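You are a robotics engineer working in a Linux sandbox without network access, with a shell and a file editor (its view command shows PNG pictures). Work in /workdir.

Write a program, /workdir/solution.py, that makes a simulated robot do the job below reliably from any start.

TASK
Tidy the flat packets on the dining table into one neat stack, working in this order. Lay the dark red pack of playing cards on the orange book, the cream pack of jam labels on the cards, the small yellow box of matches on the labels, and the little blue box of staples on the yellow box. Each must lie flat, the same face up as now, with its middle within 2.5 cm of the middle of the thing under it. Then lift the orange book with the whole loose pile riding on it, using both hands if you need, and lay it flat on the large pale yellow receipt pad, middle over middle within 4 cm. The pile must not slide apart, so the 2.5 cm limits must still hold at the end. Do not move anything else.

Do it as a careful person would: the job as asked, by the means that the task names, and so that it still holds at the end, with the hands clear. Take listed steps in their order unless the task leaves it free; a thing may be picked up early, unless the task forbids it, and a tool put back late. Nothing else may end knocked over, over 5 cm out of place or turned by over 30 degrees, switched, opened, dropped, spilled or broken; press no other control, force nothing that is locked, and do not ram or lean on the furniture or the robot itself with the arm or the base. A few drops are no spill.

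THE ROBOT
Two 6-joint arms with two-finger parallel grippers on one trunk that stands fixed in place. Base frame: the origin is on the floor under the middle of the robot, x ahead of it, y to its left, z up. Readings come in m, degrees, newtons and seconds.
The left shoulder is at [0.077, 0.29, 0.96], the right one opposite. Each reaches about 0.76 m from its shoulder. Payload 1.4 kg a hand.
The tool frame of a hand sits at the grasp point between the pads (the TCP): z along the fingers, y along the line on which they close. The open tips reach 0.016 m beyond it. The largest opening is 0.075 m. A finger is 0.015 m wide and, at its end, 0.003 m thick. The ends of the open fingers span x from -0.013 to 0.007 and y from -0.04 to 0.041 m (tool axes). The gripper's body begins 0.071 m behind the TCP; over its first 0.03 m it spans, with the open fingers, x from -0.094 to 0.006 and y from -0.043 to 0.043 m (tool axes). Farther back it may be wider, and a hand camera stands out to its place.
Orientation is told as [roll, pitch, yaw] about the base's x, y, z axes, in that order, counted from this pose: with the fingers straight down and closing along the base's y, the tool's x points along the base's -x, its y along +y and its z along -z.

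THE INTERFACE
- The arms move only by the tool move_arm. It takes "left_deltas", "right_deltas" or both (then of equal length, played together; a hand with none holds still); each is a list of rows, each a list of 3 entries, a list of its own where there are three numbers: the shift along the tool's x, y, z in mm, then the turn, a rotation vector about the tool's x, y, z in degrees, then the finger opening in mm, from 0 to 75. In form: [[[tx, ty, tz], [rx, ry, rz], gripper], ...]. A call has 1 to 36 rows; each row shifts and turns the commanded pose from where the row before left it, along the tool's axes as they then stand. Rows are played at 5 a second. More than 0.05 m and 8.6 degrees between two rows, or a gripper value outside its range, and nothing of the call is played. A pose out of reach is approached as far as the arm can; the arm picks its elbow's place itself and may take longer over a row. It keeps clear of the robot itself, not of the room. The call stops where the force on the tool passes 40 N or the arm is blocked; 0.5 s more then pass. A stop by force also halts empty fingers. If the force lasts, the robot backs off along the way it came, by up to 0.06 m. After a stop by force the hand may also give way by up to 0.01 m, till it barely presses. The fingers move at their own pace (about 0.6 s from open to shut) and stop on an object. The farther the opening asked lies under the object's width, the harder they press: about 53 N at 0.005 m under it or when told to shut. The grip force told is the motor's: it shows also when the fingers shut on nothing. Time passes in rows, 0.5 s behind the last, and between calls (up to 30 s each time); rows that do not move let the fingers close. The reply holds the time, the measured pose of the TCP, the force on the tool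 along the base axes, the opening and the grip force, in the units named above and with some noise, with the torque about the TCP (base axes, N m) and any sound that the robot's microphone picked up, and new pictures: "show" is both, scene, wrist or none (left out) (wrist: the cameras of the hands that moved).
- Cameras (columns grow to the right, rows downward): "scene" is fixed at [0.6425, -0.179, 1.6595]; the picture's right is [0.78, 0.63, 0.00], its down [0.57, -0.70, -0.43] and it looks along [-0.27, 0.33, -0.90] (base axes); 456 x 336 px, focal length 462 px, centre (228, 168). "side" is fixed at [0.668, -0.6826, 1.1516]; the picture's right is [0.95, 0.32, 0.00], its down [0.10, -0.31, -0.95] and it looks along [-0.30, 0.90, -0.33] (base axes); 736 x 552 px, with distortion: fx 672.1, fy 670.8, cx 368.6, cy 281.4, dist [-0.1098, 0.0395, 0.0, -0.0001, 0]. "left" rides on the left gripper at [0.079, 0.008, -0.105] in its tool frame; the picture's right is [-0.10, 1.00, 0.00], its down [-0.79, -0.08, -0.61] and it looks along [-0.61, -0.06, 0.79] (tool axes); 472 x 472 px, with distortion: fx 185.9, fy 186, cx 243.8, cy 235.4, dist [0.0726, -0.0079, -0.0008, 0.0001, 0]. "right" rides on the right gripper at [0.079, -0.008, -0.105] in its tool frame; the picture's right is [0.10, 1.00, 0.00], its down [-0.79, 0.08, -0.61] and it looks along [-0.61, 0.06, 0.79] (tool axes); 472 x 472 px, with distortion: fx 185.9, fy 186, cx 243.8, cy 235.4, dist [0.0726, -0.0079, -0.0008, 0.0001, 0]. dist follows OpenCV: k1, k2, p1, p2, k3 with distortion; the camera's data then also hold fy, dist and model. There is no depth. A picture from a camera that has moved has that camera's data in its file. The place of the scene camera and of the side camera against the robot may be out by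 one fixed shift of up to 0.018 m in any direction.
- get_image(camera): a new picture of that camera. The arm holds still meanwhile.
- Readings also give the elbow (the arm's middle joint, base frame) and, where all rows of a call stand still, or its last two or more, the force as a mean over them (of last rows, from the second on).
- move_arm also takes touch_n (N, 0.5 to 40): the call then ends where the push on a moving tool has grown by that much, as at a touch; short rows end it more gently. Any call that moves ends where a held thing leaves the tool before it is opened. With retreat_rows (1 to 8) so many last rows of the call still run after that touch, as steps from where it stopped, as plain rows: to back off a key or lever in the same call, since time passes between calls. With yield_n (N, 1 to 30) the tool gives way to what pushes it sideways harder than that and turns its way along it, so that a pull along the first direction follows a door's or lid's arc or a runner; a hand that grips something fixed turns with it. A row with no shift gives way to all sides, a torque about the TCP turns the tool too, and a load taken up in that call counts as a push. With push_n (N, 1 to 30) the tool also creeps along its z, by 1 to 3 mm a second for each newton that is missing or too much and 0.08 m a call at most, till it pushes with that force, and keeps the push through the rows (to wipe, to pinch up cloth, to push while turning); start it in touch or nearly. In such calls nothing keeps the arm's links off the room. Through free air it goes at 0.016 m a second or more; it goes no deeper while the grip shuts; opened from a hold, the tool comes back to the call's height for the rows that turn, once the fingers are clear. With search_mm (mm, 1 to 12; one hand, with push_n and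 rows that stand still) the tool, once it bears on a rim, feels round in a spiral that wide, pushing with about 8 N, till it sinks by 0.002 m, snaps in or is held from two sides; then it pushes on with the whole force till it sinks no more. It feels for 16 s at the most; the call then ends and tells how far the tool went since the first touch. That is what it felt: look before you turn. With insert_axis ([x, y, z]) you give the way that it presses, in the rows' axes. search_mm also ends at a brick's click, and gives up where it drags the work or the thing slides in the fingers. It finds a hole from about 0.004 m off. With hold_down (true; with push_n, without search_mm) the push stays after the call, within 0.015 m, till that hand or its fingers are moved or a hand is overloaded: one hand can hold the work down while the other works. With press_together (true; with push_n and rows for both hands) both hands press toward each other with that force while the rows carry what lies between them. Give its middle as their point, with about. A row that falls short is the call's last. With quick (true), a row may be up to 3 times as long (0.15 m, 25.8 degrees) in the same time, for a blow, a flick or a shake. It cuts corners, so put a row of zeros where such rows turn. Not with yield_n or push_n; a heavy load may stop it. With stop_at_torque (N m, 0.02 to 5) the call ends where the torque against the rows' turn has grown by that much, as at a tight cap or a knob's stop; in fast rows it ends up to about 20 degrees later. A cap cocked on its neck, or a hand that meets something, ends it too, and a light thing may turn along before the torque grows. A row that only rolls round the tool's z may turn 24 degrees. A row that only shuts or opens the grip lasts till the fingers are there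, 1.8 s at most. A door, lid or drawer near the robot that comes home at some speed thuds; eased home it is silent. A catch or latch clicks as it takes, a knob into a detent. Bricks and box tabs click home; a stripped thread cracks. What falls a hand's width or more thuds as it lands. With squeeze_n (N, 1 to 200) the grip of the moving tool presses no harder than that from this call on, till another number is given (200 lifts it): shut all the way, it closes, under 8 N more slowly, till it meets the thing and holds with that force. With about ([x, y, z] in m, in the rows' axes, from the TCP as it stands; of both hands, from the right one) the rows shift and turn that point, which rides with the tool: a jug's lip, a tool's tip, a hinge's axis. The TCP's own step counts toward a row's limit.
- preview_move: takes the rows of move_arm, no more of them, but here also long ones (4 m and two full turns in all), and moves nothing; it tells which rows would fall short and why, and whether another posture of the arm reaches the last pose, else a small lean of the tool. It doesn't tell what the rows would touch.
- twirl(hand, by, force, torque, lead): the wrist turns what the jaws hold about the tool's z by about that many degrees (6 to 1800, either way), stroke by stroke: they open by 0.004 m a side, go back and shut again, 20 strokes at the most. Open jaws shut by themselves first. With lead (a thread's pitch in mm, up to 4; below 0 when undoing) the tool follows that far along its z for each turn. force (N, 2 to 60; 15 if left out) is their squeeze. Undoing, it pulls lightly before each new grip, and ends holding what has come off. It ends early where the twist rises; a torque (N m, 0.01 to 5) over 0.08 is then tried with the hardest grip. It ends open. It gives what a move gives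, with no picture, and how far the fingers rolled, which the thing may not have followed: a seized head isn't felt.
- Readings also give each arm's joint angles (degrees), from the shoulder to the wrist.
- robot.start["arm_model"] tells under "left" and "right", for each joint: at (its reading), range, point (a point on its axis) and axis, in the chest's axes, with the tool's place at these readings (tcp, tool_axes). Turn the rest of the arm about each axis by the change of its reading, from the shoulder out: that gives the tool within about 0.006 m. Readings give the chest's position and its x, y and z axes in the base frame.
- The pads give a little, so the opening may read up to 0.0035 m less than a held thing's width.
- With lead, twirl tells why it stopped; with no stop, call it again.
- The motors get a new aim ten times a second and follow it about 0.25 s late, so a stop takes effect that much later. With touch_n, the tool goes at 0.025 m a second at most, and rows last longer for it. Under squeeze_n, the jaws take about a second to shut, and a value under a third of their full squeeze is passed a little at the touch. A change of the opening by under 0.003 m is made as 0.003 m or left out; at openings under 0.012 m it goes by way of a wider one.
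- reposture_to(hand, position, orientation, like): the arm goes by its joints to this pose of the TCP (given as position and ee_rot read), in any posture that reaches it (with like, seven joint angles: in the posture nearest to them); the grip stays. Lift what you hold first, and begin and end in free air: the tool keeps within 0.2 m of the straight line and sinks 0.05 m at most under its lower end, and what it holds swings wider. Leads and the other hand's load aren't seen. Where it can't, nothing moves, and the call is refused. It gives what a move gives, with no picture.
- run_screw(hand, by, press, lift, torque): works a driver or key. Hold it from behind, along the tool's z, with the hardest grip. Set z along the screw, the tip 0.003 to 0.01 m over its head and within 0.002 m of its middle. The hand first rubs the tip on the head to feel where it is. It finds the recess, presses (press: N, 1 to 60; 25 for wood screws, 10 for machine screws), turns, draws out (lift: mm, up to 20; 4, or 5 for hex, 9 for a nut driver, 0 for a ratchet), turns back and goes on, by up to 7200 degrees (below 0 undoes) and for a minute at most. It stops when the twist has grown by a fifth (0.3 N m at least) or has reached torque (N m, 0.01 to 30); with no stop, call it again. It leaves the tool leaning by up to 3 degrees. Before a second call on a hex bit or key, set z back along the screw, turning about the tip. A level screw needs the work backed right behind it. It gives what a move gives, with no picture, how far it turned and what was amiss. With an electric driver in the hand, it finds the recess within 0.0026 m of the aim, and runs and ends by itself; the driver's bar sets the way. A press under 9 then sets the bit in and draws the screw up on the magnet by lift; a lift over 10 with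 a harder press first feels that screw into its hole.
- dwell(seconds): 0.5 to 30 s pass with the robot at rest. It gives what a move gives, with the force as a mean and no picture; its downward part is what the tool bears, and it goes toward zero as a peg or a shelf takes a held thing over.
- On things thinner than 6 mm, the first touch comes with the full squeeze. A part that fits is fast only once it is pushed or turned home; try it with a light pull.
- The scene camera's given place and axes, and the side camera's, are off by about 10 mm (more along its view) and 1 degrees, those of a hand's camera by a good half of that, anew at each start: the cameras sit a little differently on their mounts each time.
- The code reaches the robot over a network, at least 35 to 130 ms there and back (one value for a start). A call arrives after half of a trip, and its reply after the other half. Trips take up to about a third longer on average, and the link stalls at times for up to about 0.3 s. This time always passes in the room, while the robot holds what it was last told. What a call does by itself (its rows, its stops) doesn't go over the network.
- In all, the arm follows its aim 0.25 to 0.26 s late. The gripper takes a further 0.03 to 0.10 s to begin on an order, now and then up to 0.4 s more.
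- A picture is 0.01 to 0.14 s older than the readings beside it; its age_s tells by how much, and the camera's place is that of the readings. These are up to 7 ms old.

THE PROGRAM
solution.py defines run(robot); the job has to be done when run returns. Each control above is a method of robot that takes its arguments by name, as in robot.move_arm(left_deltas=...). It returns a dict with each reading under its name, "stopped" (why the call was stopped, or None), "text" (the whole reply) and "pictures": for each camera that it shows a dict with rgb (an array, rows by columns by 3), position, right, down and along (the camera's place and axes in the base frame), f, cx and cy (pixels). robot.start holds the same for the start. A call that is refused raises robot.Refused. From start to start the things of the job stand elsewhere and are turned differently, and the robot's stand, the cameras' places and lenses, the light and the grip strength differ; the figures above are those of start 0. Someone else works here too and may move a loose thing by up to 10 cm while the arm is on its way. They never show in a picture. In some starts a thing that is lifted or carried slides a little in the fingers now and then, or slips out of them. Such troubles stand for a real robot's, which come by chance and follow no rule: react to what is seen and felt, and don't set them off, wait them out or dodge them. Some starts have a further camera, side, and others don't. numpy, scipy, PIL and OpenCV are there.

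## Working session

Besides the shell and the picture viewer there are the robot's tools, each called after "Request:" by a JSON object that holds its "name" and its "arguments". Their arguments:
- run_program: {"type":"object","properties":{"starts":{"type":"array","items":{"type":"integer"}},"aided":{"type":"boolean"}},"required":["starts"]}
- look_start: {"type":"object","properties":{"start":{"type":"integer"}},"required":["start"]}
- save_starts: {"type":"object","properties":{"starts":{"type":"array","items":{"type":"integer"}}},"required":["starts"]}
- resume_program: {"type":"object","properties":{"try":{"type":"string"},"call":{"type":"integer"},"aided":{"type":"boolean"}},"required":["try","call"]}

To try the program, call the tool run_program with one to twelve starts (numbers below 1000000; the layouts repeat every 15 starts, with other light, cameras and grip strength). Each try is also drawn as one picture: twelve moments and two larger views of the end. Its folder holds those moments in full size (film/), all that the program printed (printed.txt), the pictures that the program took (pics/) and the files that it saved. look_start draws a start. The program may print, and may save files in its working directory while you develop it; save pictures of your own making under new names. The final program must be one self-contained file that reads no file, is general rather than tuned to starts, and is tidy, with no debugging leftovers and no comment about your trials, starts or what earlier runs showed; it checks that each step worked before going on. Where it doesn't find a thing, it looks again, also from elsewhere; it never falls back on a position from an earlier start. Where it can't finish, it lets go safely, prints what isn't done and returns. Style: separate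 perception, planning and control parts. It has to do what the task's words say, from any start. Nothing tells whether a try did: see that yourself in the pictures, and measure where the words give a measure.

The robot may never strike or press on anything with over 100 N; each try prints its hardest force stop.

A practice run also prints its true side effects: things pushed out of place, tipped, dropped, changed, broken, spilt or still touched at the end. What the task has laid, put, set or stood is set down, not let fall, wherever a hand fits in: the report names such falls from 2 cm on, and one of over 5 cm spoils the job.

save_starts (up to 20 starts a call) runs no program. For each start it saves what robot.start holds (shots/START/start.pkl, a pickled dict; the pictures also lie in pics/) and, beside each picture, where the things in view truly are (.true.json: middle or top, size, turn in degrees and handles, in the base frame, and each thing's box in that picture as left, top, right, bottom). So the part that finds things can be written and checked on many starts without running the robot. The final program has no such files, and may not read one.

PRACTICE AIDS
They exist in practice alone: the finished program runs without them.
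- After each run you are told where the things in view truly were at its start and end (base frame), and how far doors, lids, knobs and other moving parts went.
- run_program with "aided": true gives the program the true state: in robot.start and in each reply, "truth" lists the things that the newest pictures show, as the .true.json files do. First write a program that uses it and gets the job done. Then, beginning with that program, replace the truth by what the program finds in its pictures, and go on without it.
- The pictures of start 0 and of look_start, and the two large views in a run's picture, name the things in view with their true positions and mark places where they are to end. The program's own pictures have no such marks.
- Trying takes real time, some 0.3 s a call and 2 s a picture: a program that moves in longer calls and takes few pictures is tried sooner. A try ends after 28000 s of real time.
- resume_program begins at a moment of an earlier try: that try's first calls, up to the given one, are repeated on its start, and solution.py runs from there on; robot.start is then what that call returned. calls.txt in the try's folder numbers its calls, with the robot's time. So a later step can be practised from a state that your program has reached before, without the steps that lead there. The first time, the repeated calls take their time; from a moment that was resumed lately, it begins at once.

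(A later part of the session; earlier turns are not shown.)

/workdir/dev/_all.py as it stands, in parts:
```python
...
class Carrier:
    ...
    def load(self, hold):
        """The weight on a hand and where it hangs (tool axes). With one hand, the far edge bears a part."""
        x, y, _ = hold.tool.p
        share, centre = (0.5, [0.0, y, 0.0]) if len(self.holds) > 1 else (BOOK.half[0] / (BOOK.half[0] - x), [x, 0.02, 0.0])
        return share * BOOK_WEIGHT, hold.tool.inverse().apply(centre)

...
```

```bash
cd /workdir/runs; grep -n "book plan" 018_start14/log.txt; awk '/book plan/{f=1} f' 018_start14/log.txt | cut -c1-280 | head -70
```

```text
80:[235] book plan rooms 2.7609 [1, 3] pull [-0.019 -0.001  0.018] headings [69, -56] yaw -7.0 offset [-0.02  -0.006  0.064]
[235] book plan rooms 2.7609 [1, 3] pull [-0.019 -0.001  0.018] headings [69, -56] yaw -7.0 offset [-0.02  -0.006  0.064]
[241]   sight l book q 1.61 seen 0.74 [ 0.585 -0.147  0.804] yaw 0 tilt 0.0 err [15.1 -6.7 -3.8] truetilt 90
[241]   gauge [-14.993   8.91    3.766]
[247]   sight r book q 1.56 seen 0.88 [ 0.57  -0.141  0.808] yaw 0 tilt 0.0 err [-0.2 -1.5 -0.5] truetilt 90
[247]   gauge [0.334 3.704 0.459]
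[252]   sight r book q 1.62 seen 1.00 [ 0.571 -0.138  0.809] yaw 1 tilt 0.0 err [1.4 2.2 1.2] truetilt 90
[252]   gauge [-1.316 -0.006 -1.207]
[277]    carry [ 0.563 -0.138  0.814] [ 0.687  4.735 -0.672] aim [ 0.558 -0.138  0.821] [ 2.002  2.915 -0.119] [(0.036, [-10.0, 68.0, 105.0, -77.0, 11.0, 87.0])]
[278]    carry [ 0.552 -0.139  0.822] [ 1.866  8.889 -0.624] aim [ 0.546 -0.139  0.833] [3.218 6.055 0.288] [(0.036, [-10.0, 64.0, 109.0, -76.0, 11.0, 89.0])]
[279]   watch l book q 1.66 seen 1.00 [ 0.535 -0.126  0.829] yaw 1 tilt 8.3 err [-16.2  11.6   5.4] truetilt 82
[279]   watch [-16.76   12.351   7.726] [2.362 7.964 0.605] believed [ 1.866  8.889 -0.624]
[280]    carry [ 0.54  -0.134  0.834] [ 3.031 10.167  1.721] aim [ 0.561 -0.152  0.83 ] [ 3.287  6.932 -0.048] [(0.036, [-11.0, 64.0, 106.0, -70.0, 9.0, 88.0])]
[281]   watch l book q 1.72 seen 1.00 [ 0.54  -0.133  0.833] yaw 2 tilt 10.2 err [-15.9  11.5   5.3] truetilt 80
[281]   watch [-0.264  0.901 -0.757] [2.542 9.916 1.732] believed [ 3.031 10.167  1.721]
[282]    carry [ 0.551 -0.137  0.831] [2.27  8.949 1.818] aim [ 0.572 -0.157  0.823] [ 3.239  6.684 -1.032] [(0.036, [-11.0, 66.0, 103.0, -69.0, 8.0, 88.0])]
[283]   watch l book q 1.65 seen 1.00 [ 0.551 -0.136  0.832] yaw 2 tilt 9.3 err [-16.5  11.6   5.9] truetilt 81
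[283]   watch [-0.635  0.879  0.88 ] [2.424 8.937 1.941] believed [2.27  8.949 1.818]
[283]   join -56.0 -0.0219
[286]   watch l book q 1.56 seen 1.00 [ 0.551 -0.14   0.831] yaw 2 tilt 9.1 err [-16.    9.1   5. ] truetilt 81
[286]   watch [ 0.445 -3.515 -0.915] [2.327 8.794 1.896] believed [2.424 8.937 1.941]
[302] persist a move was stopped in row 6 (left hand): the arm was blocked (hand on something outside); the commanded pose is now the measured one
[303] persist the arms fall short with the book
[304] persist the arms fall short with the book
[308]   bite right 0.0199 -0.0086
[317]   watch r book q 0.76 seen 0.83 [ 0.535 -0.126  0.878] yaw 10 tilt 1.6 err [-22.2  29.8  47.5] truetilt 85
[317]   watch [-18.281  15.479 -10.269] [-0.756  1.373  9.876] believed [-0.433 -4.27   0.101]
[317]   bite right -0.031 -0.0094
[319]   bite left 0.0313 0.049
[330]   watch l book q 1.07 seen 0.69 [ 0.564 -0.141  0.891] yaw 2 tilt 2.1 err [17.3 86.5 98.1] truetilt 90
[330]   watch [11.183  1.111  3.237] [ 0.887 -1.858  2.383] believed [-0.433 -4.27   0.101]
[330]   bite left -0.0303 0.0468
[330] Setback: the arms fall short with the book.
[355]   glance r book q 0.75 seen 0.90 [ 0.516 -0.156  0.895] yaw 2 tilt 0.0 err [-31.3  70.7 101.5] truetilt 90
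[355] merits book 1.60 pad 2.23 cream 2.14 binder 2.03 lower 1.97 laptop 1.75 staples 0.00 matches 1.22 labels 1.14 cards 0.98
[369]   glance r book q 1.06 seen 0.95 [ 0.522 -0.142  0.887] yaw 0 tilt 0.0 err [-24.8  85.3  94.2] truetilt 90
[373] merits book 1.60 pad 2.22 cream 2.14 binder 2.08 lower 1.85 laptop 1.74 staples 0.08 matches 1.23 labels 1.17 cards 0.97
[373] scene book [ 0.553 -0.142  0.888] 0 [ 6 85]; pad [0.644 0.083 0.829] 90 [-2  5]; cream [0.643 0.084 0.803] 0 [-3  6]; binder [0.636 0.106 0.766] -0 ; lower [ 0.573 -0.107  0.77 ] -0 [3 3]; laptop [ 0.621 -0.546  0.765] -3 ; labels [ 0.445 -0.05   0.754] 0 [-104  312]; match
[373] Setback: cannot find the pack of playing cards, the box of staples.
[391]   glance r book q 0.71 seen 1.00 [ 0.531 -0.155  0.895] yaw -0 tilt 0.0 err [-16.   72.  102.2] truetilt 90
[391] merits book 1.10 pad 2.21 cream 2.07 binder 1.89 lower 1.96 laptop 1.84 cards 0.78 staples 0.00 matches 1.60 labels 1.45
[409] merits book 1.05 pad 2.24 cream 2.07 binder 1.89 lower 1.92 laptop 1.78 cards 0.78 staples 0.00 matches 1.53 labels 1.48
[409] scene pad [0.644 0.083 0.829] 90 [-2  5]; cream [0.643 0.084 0.803] 0 [-3  6]; binder [0.636 0.106 0.766] -0 ; lower [ 0.573 -0.09   0.77 ] -0 [ 3 20]; laptop [ 0.621 -0.546  0.765] -3 ; labels [ 0.434 -0.039  0.754] -90 [-115  323]; matches [0.357 0.055 0.76 ] 0 [-191  444
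[409] Setback: cannot find the orange book, the pack of playing cards, the box of staples.
[427] merits book 1.11 pad 2.20 cream 2.09 binder 1.93 lower 2.24 laptop 1.75 cards 0.96 staples 0.00 matches 1.56 labels 1.39
[436]   glance l book q 0.98 seen 0.89 [ 0.544 -0.2    0.815] yaw -4 tilt 0.0 err [-2.5 27.2 22.2] truetilt 90
[441]   glance r book q 1.32 seen 1.00 [ 0.55  -0.223  0.783] yaw -4 tilt 0.0 err [ 2.5  4.1 -9.5] truetilt 90
[443]   glance r book q 1.76 seen 0.95 [ 0.532 -0.239  0.819] yaw -0 tilt 0.0 err [-14.7 -11.7  26.1] truetilt 90
[445]   glance r book q 1.16 seen 0.91 [ 0.553 -0.223  0.804] yaw 0 tilt 0.0 err [ 5.5  4.1 10.8] truetilt 90
[445] merits book 1.07 pad 2.22 cream 2.09 binder 2.02 lower 1.94 laptop 1.77 cards 0.77 staples 0.00 matches 1.58 labels 1.47
[445] scene pad [0.644 0.083 0.829] 90 [-2  5]; cream [0.643 0.084 0.803] 0 [-3  6]; binder [0.636 0.106 0.766] -0 ; lower [ 0.573 -0.09   0.77 ] -0 [ 3 20]; laptop [ 0.621 -0.546  0.765] -3 ; labels [ 0.434 -0.039  0.754] -90 [-115  323]; matches [0.357 0.055 0.76 ] 0 [-191  444
[445] Setback: cannot find the orange book, the pack of playing cards, the box of staples.
[463] merits book 1.06 pad 2.22 cream 2.11 binder 2.00 lower 1.85 laptop 1.86 cards 0.74 staples 0.00 matches 1.53 labels 1.42
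[481] merits book 1.16 pad 2.24 cream 2.10 binder 2.01 lower 2.33 laptop 1.83 cards 1.10 staples 0.33 matches 1.50 labels 1.45
[481] scene pad [0.644 0.083 0.829] 90 [-2  5]; cream [0.643 0.084 0.803] 0 [-3  6]; binder [0.636 0.106 0.766] -0 ; lower [ 0.57  -0.108  0.77 ] -0 [0 2]; laptop [ 0.621 -0.546  0.765] -3 ; labels [ 0.434 -0.039  0.754] -90 [-115  323]; matches [0.357 0.055 0.76 ] 0 [-191  444];
[481] Setback: cannot find the box of staples.
[497]   glance r book q 1.41 seen 0.83 [ 0.543 -0.226  0.804] yaw -5 tilt 0.0 err [-4.1  1.2 10.7] truetilt 90
[499]   glance r book q 1.56 seen 1.00 [ 0.568 -0.225  0.772] yaw -0 tilt 0.0 err [ 21.    2.  -21.2] truetilt 90
[499] merits book 1.20 pad 2.18 cream 2.10 binder 1.85 lower 2.05 laptop 1.75 staples 0.00 matches 1.62 cards 1.29 labels 1.44
[508]   glance l book q 0.83 seen 0.76 [ 0.518 -0.226  0.804] yaw 80 tilt 0.0 err [-28.8   1.1  11.3] truetilt 90
[513]   glance r book q 1.22 seen 1.00 [ 0.514 -0.155  0.84 ] yaw 85 tilt 0.0 err [-33.   71.9  46.5] truetilt 90
[515]   glance r book q 1.37 seen 0.97 [ 0.509 -0.213  0.84 ] yaw 83 tilt 0.0 err [-38.4  14.4  46.6] truetilt 90
[517]   glance r book q 1.47 seen 0.93 [ 0.487 -0.159  0.83 ] yaw 90 tilt 0.0 err [-60.1  67.8  37.2] truetilt 90
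[517] merits book 1.40 pad 2.21 cream 2.06 binder 1.91 lower 2.34 laptop 1.79 staples 0.34 matches 1.58 cards 1.59 labels 1.47
[517] scene pad [0.644 0.083 0.829] 90 [-2  5]; cream [0.643 0.084 0.803] 0 [-3  6]; binder [0.636 0.106 0.766] -0 ; lower [ 0.57  -0.108  0.77 ] -0 [0 2]; laptop [ 0.621 -0.546  0.765] -3 ; labels [ 0.434 -0.039  0.754] -90 [-115  323]; matches [0.357 0.055 0.76 ] 0 [-191  444];
[517] Setback: cannot find the box of staples.
[533]   glance r book q 1.37 seen 0.83 [ 0.541 -0.227  0.804] yaw -6 tilt 0.0 err [-5.6 -0.5 11. ] truetilt 90
[535]   glance r book q 1.56 seen 1.00 [ 0.569 -0.224  0.772] yaw -0 tilt 0.0 err [ 22.1   2.6 -21.1] truetilt 90
[535] merits book 1.28 pad 2.23 cream 2.08 binder 1.82 lower 2.23 laptop 1.82 staples 0.37 matches 1.59 cards 0.86 labels 1.43
[549]   glance r book q 1.66 seen 1.00 [ 0.557 -0.229  0.765] yaw -0 tilt 0.0 err [  9.7  -1.5 -27.9] truetilt 90
[551]   glance r book q 1.72 seen 0.95 [ 0.531 -0.238  0.822] yaw -0 tilt 0.0 err [-15.8 -10.9  28.7] truetilt 90
```

View /workdir/runs/018_start14/film.png

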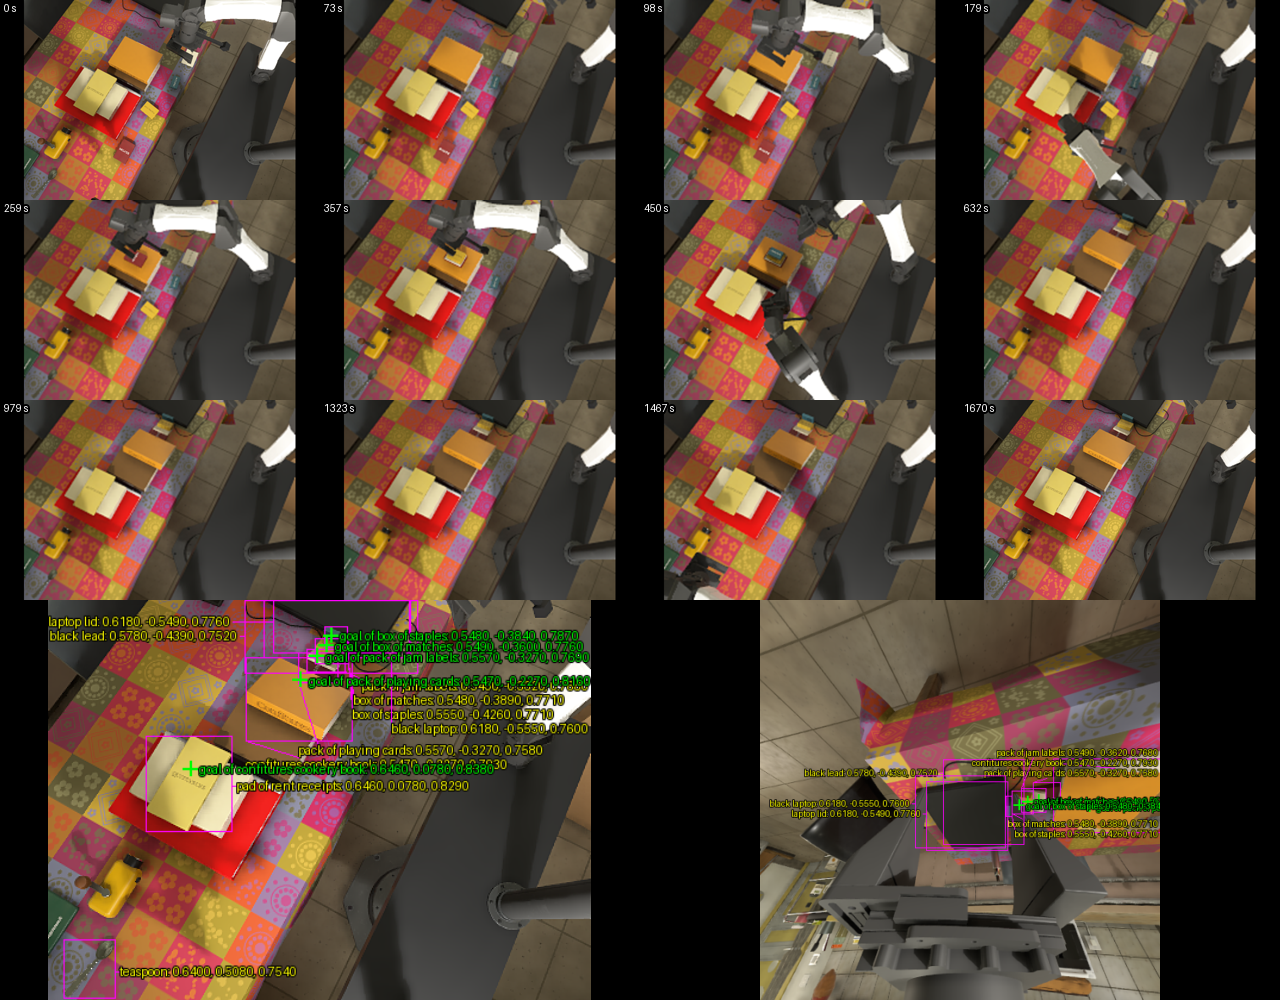

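```bash
cd /workdir/dev; cat dump.py; OMP_NUM_THREADS=1 python3 dump.py ../runs/018_start14 283 309 | cut -c1-260; python3 - <<'EOF'
import pickle
rec=pickle.load(open('/workdir/runs/018_start14/rec.pkl','rb'))
for i in (302,303,304,305): print(i, rec[i][2]['text'][:900]); print()
EOF
```

```text
import sys,pickle,numpy as np
np.set_printoptions(precision=4,suppress=True,linewidth=250)
L=pickle.load(open(f'/workdir/runs/{sys.argv[1]}/rec.pkl','rb'))
a,b=int(sys.argv[2]),int(sys.argv[3]); sides=sys.argv[4:] or ['right']
for i in range(a,b+1):
    n,k,o=L[i]
    s=f"{i} t{o['time_s']:.1f} {n} "
    for sd in sides:
        d=k.get(sd+'_deltas')
        s+=f"{sd[0]} rows {len(d) if d else 0} "
        if d: s+=f"sum {np.sum([r[0] for r in d],0).round(1)} {np.sum([r[1] for r in d],0).round(1)} g{d[-1][2]:.0f} "
        s+=f"p {np.array(o[sd+'_position'])} r {np.array(o[sd+'_ee_rot'])} F {np.array(o[sd+'_ft_force'])} M {np.array(o[sd+'_moment'])} op {o[sd+'_opening']} gf {o[sd+'_grip_force']} "
    s+=f"{o['stopped'] or ''} {'PIC' if o.get('pictures') else ''}"
    ex=[l for l in o['text'].split('\n') if 'sound' in l or 'left the' in l or 'slid' in l or 'slip' in l]
    print(s,ex or '')
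283 t489.0 move_arm r rows 0 p [ 0.5082 -0.2142  0.8309] r [ 88.6   7.2 -19.6] F [-3.2 -0.2 -3.2] M [-0.49  0.18  0.13] op 0.036 gf 56.1  PIC 
284 t490.5 move_arm r rows 0 p [ 0.5082 -0.2142  0.8309] r [ 88.6   7.2 -19.6] F [-4.8  0.6 -3.8] M [-0.5   0.21  0.1 ] op 0.036 gf 56.4   
285 t491.7 move_arm r rows 0 p [ 0.5082 -0.2143  0.8309] r [ 88.7   7.2 -19.6] F [-2.7  0.5 -2.4] M [-0.5   0.17  0.08] op 0.036 gf 56.4   
286 t492.5 move_arm r rows 0 p [ 0.5082 -0.2143  0.8309] r [ 88.7   7.2 -19.5] F [-4.   0.8 -4.1] M [-0.49  0.15  0.06] op 0.036 gf 56.4  PIC 
287 t493.7 move_arm r rows 0 p [ 0.5082 -0.2143  0.8309] r [ 88.7   7.2 -19.5] F [-3.4  1.2 -3.8] M [-0.47  0.2   0.07] op 0.036 gf 56.4   
288 t494.5 move_arm r rows 0 p [ 0.5082 -0.2143  0.8309] r [ 88.7   7.2 -19.5] F [-4.   0.8 -3.6] M [-0.53  0.16  0.04] op 0.036 gf 55.9   
289 t495.3 move_arm r rows 0 p [ 0.5082 -0.2143  0.8309] r [ 88.7   7.2 -19.5] F [-2.9  1.2 -4. ] M [-0.52  0.22  0.06] op 0.036 gf 56.4   
290 t496.1 move_arm r rows 0 p [ 0.5082 -0.2143  0.8309] r [ 88.7   7.2 -19.5] F [-3.5  1.3 -3. ] M [-0.47  0.15  0.06] op 0.036 gf 55.8   
291 t496.9 move_arm r rows 0 p [ 0.5083 -0.2143  0.8309] r [ 88.7   7.2 -19.5] F [-3.9 -0.1 -3.6] M [-0.49  0.14  0.04] op 0.036 gf 55.7   
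292 t497.7 move_arm r rows 0 p [ 0.5083 -0.2144  0.8308] r [ 88.7   7.2 -19.5] F [-3.4  0.4 -3.9] M [-0.51  0.16  0.07] op 0.036 gf 55.8   
293 t498.5 move_arm r rows 0 p [ 0.5083 -0.2144  0.8308] r [ 88.7   7.2 -19.5] F [-4.   1.8 -3.4] M [-0.49  0.16  0.08] op 0.036 gf 56.0   
294 t499.3 move_arm r rows 0 p [ 0.5083 -0.2144  0.8308] r [ 88.7   7.2 -19.5] F [-4.   1.5 -3.4] M [-0.49  0.15  0.07] op 0.036 gf 55.8   
295 t500.0 move_arm r rows 0 p [ 0.5083 -0.2144  0.8308] r [ 88.7   7.2 -19.5] F [-3.2 -0.2 -4.3] M [-0.5   0.19  0.08] op 0.036 gf 55.8   
296 t500.8 move_arm r rows 0 p [ 0.5083 -0.2144  0.8308] r [ 88.7   7.2 -19.5] F [-3.8  1.  -3.3] M [-0.47  0.15  0.11] op 0.036 gf 57.0   
297 t501.6 move_arm r rows 0 p [ 0.5083 -0.2144  0.8308] r [ 88.7   7.2 -19.5] F [-3.3  1.5 -4.1] M [-0.44  0.22  0.08] op 0.036 gf 56.6   
298 t502.4 move_arm r rows 0 p [ 0.5083 -0.2144  0.8308] r [ 88.7   7.2 -19.5] F [-3.5  1.2 -4.4] M [-0.45  0.16  0.08] op 0.036 gf 55.8   
299 t504.0 move_arm r rows 0 p [ 0.5083 -0.2147  0.8303] r [ 88.7   6.9 -19.5] F [-2.   1.5 -4.2] M [-0.45  0.15  0.1 ] op 0.036 gf 56.0   
300 t504.8 move_arm r rows 0 p [ 0.5083 -0.2147  0.8303] r [ 88.7   6.9 -19.5] F [-3.1  0.5 -4.5] M [-0.47  0.11  0.1 ] op 0.036 gf 56.0   
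301 t507.4 move_arm r rows 10 sum [-2.2 -4.2  0.6] [-0.1 -0.7 -4.8] g0 p [ 0.5084 -0.2155  0.8294] r [ 88.8   6.4 -19.7] F [-2.5  0.9 -2.5] M [0.29 0.36 0.08] op 0.036 gf 55.8   
302 t509.7 move_arm r rows 6 sum [ 0.1 16.4  1. ] [-0.7 -1.8 -5.7] g0 p [ 0.501  -0.2144  0.8276] r [ 88.4   6.2 -20.9] F [ 0.  -0.8 -3.4] M [0.26 0.12 0.02] op 0.036 gf 56.2 stopped in row 6 (left hand): the arm was blocked (hand on something outside); the co
303 t511.8 move_arm r rows 12 sum [-15.8  50.3   2.9] [ -2.9  -2.3 -18.7] g0 p [ 0.5049 -0.2136  0.8488] r [ 89.7  -0.9 -21. ] F [  3.3  -1.3 -13.4] M [ 0.15  0.44 -0.01] op 0.036 gf 55.8   
304 t513.0 move_arm r rows 9 sum [-16.   48.4   1.7] [ -1.3  -2.3 -12.2] g0 p [ 0.5061 -0.2156  0.8628] r [ 90.2  -3.3 -21.4] F [ 0.4 -1.1 -7.8] M [0.45 0.6  0.08] op 0.036 gf 56.2   
305 t514.0 move_arm r rows 6 sum [-11.5  30.5   2.9] [-0.8 -1.9 -9.8] g0 p [ 0.5071 -0.2152  0.8778] r [ 90.5  -6.1 -21.9] F [ 1.9 -1.4 -4.9] M [0.57 0.71 0.15] op 0.036 gf 56.0   
306 t514.8 move_arm r rows 1 sum [0. 0. 0.] [0. 0. 0.] g0 p [ 0.5071 -0.2152  0.8779] r [ 90.5  -6.2 -21.9] F [ 1.9  0.  -5.8] M [0.61 0.74 0.12] op 0.036 gf 56.7   
307 t515.8 move_arm r rows 1 sum [0. 0. 0.] [0. 0. 0.] g48 p [ 0.5076 -0.2152  0.8781] r [ 90.9 -11.8 -21.8] F [-1.4 -0.5 -6.1] M [0.14 0.32 0.  ] op 0.0483 gf 2.6   
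308 t516.6 move_arm r rows 1 sum [0. 0. 0.] [0. 0. 0.] g48 p [ 0.5076 -0.2152  0.8782] r [ 90.9 -12.  -21.8] F [ 0.5  0.  -6.4] M [0.12 0.32 0.04] op 0.0483 gf 2.8   
309 t517.6 move_arm r rows 2 sum [ 0.  -0.1 -9. ] [-0. -0.  0.] g48 p [ 0.5051 -0.2173  0.8802] r [ 91.2 -13.5 -21.3] F [ 2.   2.2 -5.9] M [0.12 0.2  0.03] op 0.0483 gf 2.4   
302 time_s: 509.7
left_position: [0.4801, -0.0898, 0.8527]
left_ee_rot: [-86.5, 4.3, 34.9]
left_ft_force: [0.2, -0.8, -2.0]
left_moment: [-0.39, 0.12, -0.1]
left_opening: 0.036
left_grip_force: 56.9
left_joint angles: [32.3, 59.7, 0.0, 109.3, -75.1, 66.9, 92.8]
left_elbow: [0.27, 0.168, 1.0931]
right_position: [0.501, -0.2144, 0.8276]
right_ee_rot: [88.4, 6.2, -20.9]
right_ft_force: [0.0, -0.8, -3.4]
right_moment: [0.26, 0.12, 0.02]
right_opening: 0.036
right_grip_force: 56.2
right_joint angles: [-11.4, 64.9, 0.0, 105.6, -70.9, 9.4, 86.6]
right_elbow: [0.3141, -0.3511, 1.0721]
left joints allow a turn about the tool's z of: [210.0, -20.0]
right joints allow a turn about the tool's z of: [30.0, -180.0]
chest position: [0.0002, -0.0001, 0.9601]
chest axes: [[1.0, 0.0, -0.0001], [0.0, 1.0, 0.0], [0.0001, 0.0, 1.0]]
stops so far: 1
stopped in row 6 (left hand): the arm was blocked (hand on somet

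303 time_s: 511.8
left_position: [0.4817, -0.0882, 0.8715]
left_ee_rot: [-91.5, -0.8, 35.1]
left_ft_force: [-1.0, -1.2, -6.3]
left_moment: [-0.34, 0.34, 0.39]
left_opening: 0.036
left_grip_force: 56.7
left_joint angles: [32.0, 59.4, 0.0, 109.5, -80.5, 67.1, 89.9]
left_elbow: [0.2689, 0.1689, 1.0939]
left hand out of reach, approached as far as the arm can: row 7 (row 7: joint 4 at its end (1 is at the shoulder); short by 0.008 m and 2.0 degrees)
right_position: [0.5049, -0.2136, 0.8488]
right_ee_rot: [89.7, -0.9, -21.0]
right_ft_force: [3.3, -1.3, -13.4]
right_moment: [0.15, 0.44, -0.01]
right_opening: 0.036
right_grip_force: 55.8
right_joint angles: [-11.2, 62.5, 0.0, 106.3, -76.9, 9.8, 87.2]
right_elbow: [0.3089, -0.349, 1.0818]
left joints allow a turn about the tool's z of: [120.0, -10.0]
right joints allow a turn about the tool's z of: [30.0, -120.0]
chest position: [0.0002, -0.0002, 0.

304 time_s: 513.0
left_position: [0.4829, -0.089, 0.8845]
left_ee_rot: [-93.2, -2.4, 34.9]
left_ft_force: [0.9, -1.1, -9.2]
left_moment: [-0.31, 0.17, 0.15]
left_opening: 0.036
left_grip_force: 56.7
left_joint angles: [32.0, 58.2, 0.0, 109.4, -81.0, 66.8, 88.9]
left_elbow: [0.2671, 0.171, 1.099]
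left hand out of reach, approached as far as the arm can: row 2 (row 2: joint 4 at its end (1 is at the shoulder); short by 0.011 m and 3.0 degrees)
right_position: [0.5061, -0.2156, 0.8628]
right_ee_rot: [90.2, -3.3, -21.4]
right_ft_force: [0.4, -1.1, -7.8]
right_moment: [0.45, 0.6, 0.08]
right_opening: 0.036
right_grip_force: 56.2
right_joint angles: [-11.4, 60.5, 0.0, 107.1, -78.7, 10.0, 87.7]
right_elbow: [0.3051, -0.3498, 1.0901]
left joints allow a turn about the tool's z of: [120.0, -10.0]
right joints allow a turn about the tool's z of: [30.0, -110.0]
chest position: [0.0003, -0.0001, 0.9601]

305 time_s: 514.0
left_position: [0.4842, -0.0891, 0.8977]
left_ee_rot: [-95.2, -4.1, 34.7]
left_ft_force: [-0.2, -0.4, -8.2]
left_moment: [-0.4, 0.02, 0.11]
left_opening: 0.036
left_grip_force: 56.8
left_joint angles: [31.8, 57.3, 0.0, 109.2, -82.2, 66.3, 88.2]
left_elbow: [0.266, 0.1721, 1.103]
left hand out of reach, approached as far as the arm can: row 2 (row 2: joint 4 at its end (1 is at the shoulder); short by 0.01 m and 2.0 degrees)
right_position: [0.5071, -0.2152, 0.8778]
right_ee_rot: [90.5, -6.1, -21.9]
right_ft_force: [1.9, -1.4, -4.9]
right_moment: [0.57, 0.71, 0.15]
right_opening: 0.036
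right_grip_force: 56.0
right_joint angles: [-11.4, 57.8, 0.0, 108.2, -78.8, 10.4, 86.6]
right_elbow: [0.2991, -0.348, 1.1011]
left joints allow a turn about the tool's z of: [120.0, -10.0]
right joints allow a turn about the tool's z of: [30.0, -100.0]
chest position: [0.0003, -0.0002, 0.9601]
```

```bash
cd /workdir/dev; cat show.py; OMP_NUM_THREADS=1 python3 show.py ../runs/018_start14 241 279 286 317
```

```text
"""show.py rundir call [call ...] : pictures with the sightings drawn in"""
from lib import *
BY={t.name:t for t in THINGS}
rec=pickle.load(open(f'../runs/{sys.argv[1]}/rec.pkl','rb'))
notes=[n for _,k,_ in rec for n in k.get('notes',[])]
ims=[]
for c in map(int,sys.argv[2:]):
    o=rec[c][2]
    for side,p in (o.get('pictures') or {}).items():
        v=View(p); im=cv2.resize(v.rgb[...,::-1],None,fx=1.5,fy=1.5,interpolation=cv2.INTER_CUBIC)
        for n in notes:
            if n[1]==c and n[2]==side:
                cam=Pose(n[6],n[7]); th=BY[n[3]]; m=box_model(th,110)
                P,_,w,_=m.edges(((n[4]-cam.p)@cam.R)[None],(cam.R.T@n[5])[None])
                for u,ww in zip(v.pixels(P[0]),w[0]):
                    if ww>0 and abs(u).max()<5000: cv2.circle(im,tuple(np.rint((u+.5)*1.5-.5).astype(int).tolist()),1,(0,255,0) if n[0]!='glance' else (255,255,0),-1)
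        im=np.ascontiguousarray(im[::-1,::-1]); cv2.putText(im,f'{c} {side}',(5,20),0,0.7,(0,0,255),2); ims.append(im)
while len(ims)%2 and len(ims)>1: ims.append(ims[0]*0)
n=3 if len(ims)%3==0 else min(2,len(ims))
cv2.imwrite('m.png',np.vstack([np.hstack(ims[i:i+n]) for i in range(0,len(ims),n)]))
```

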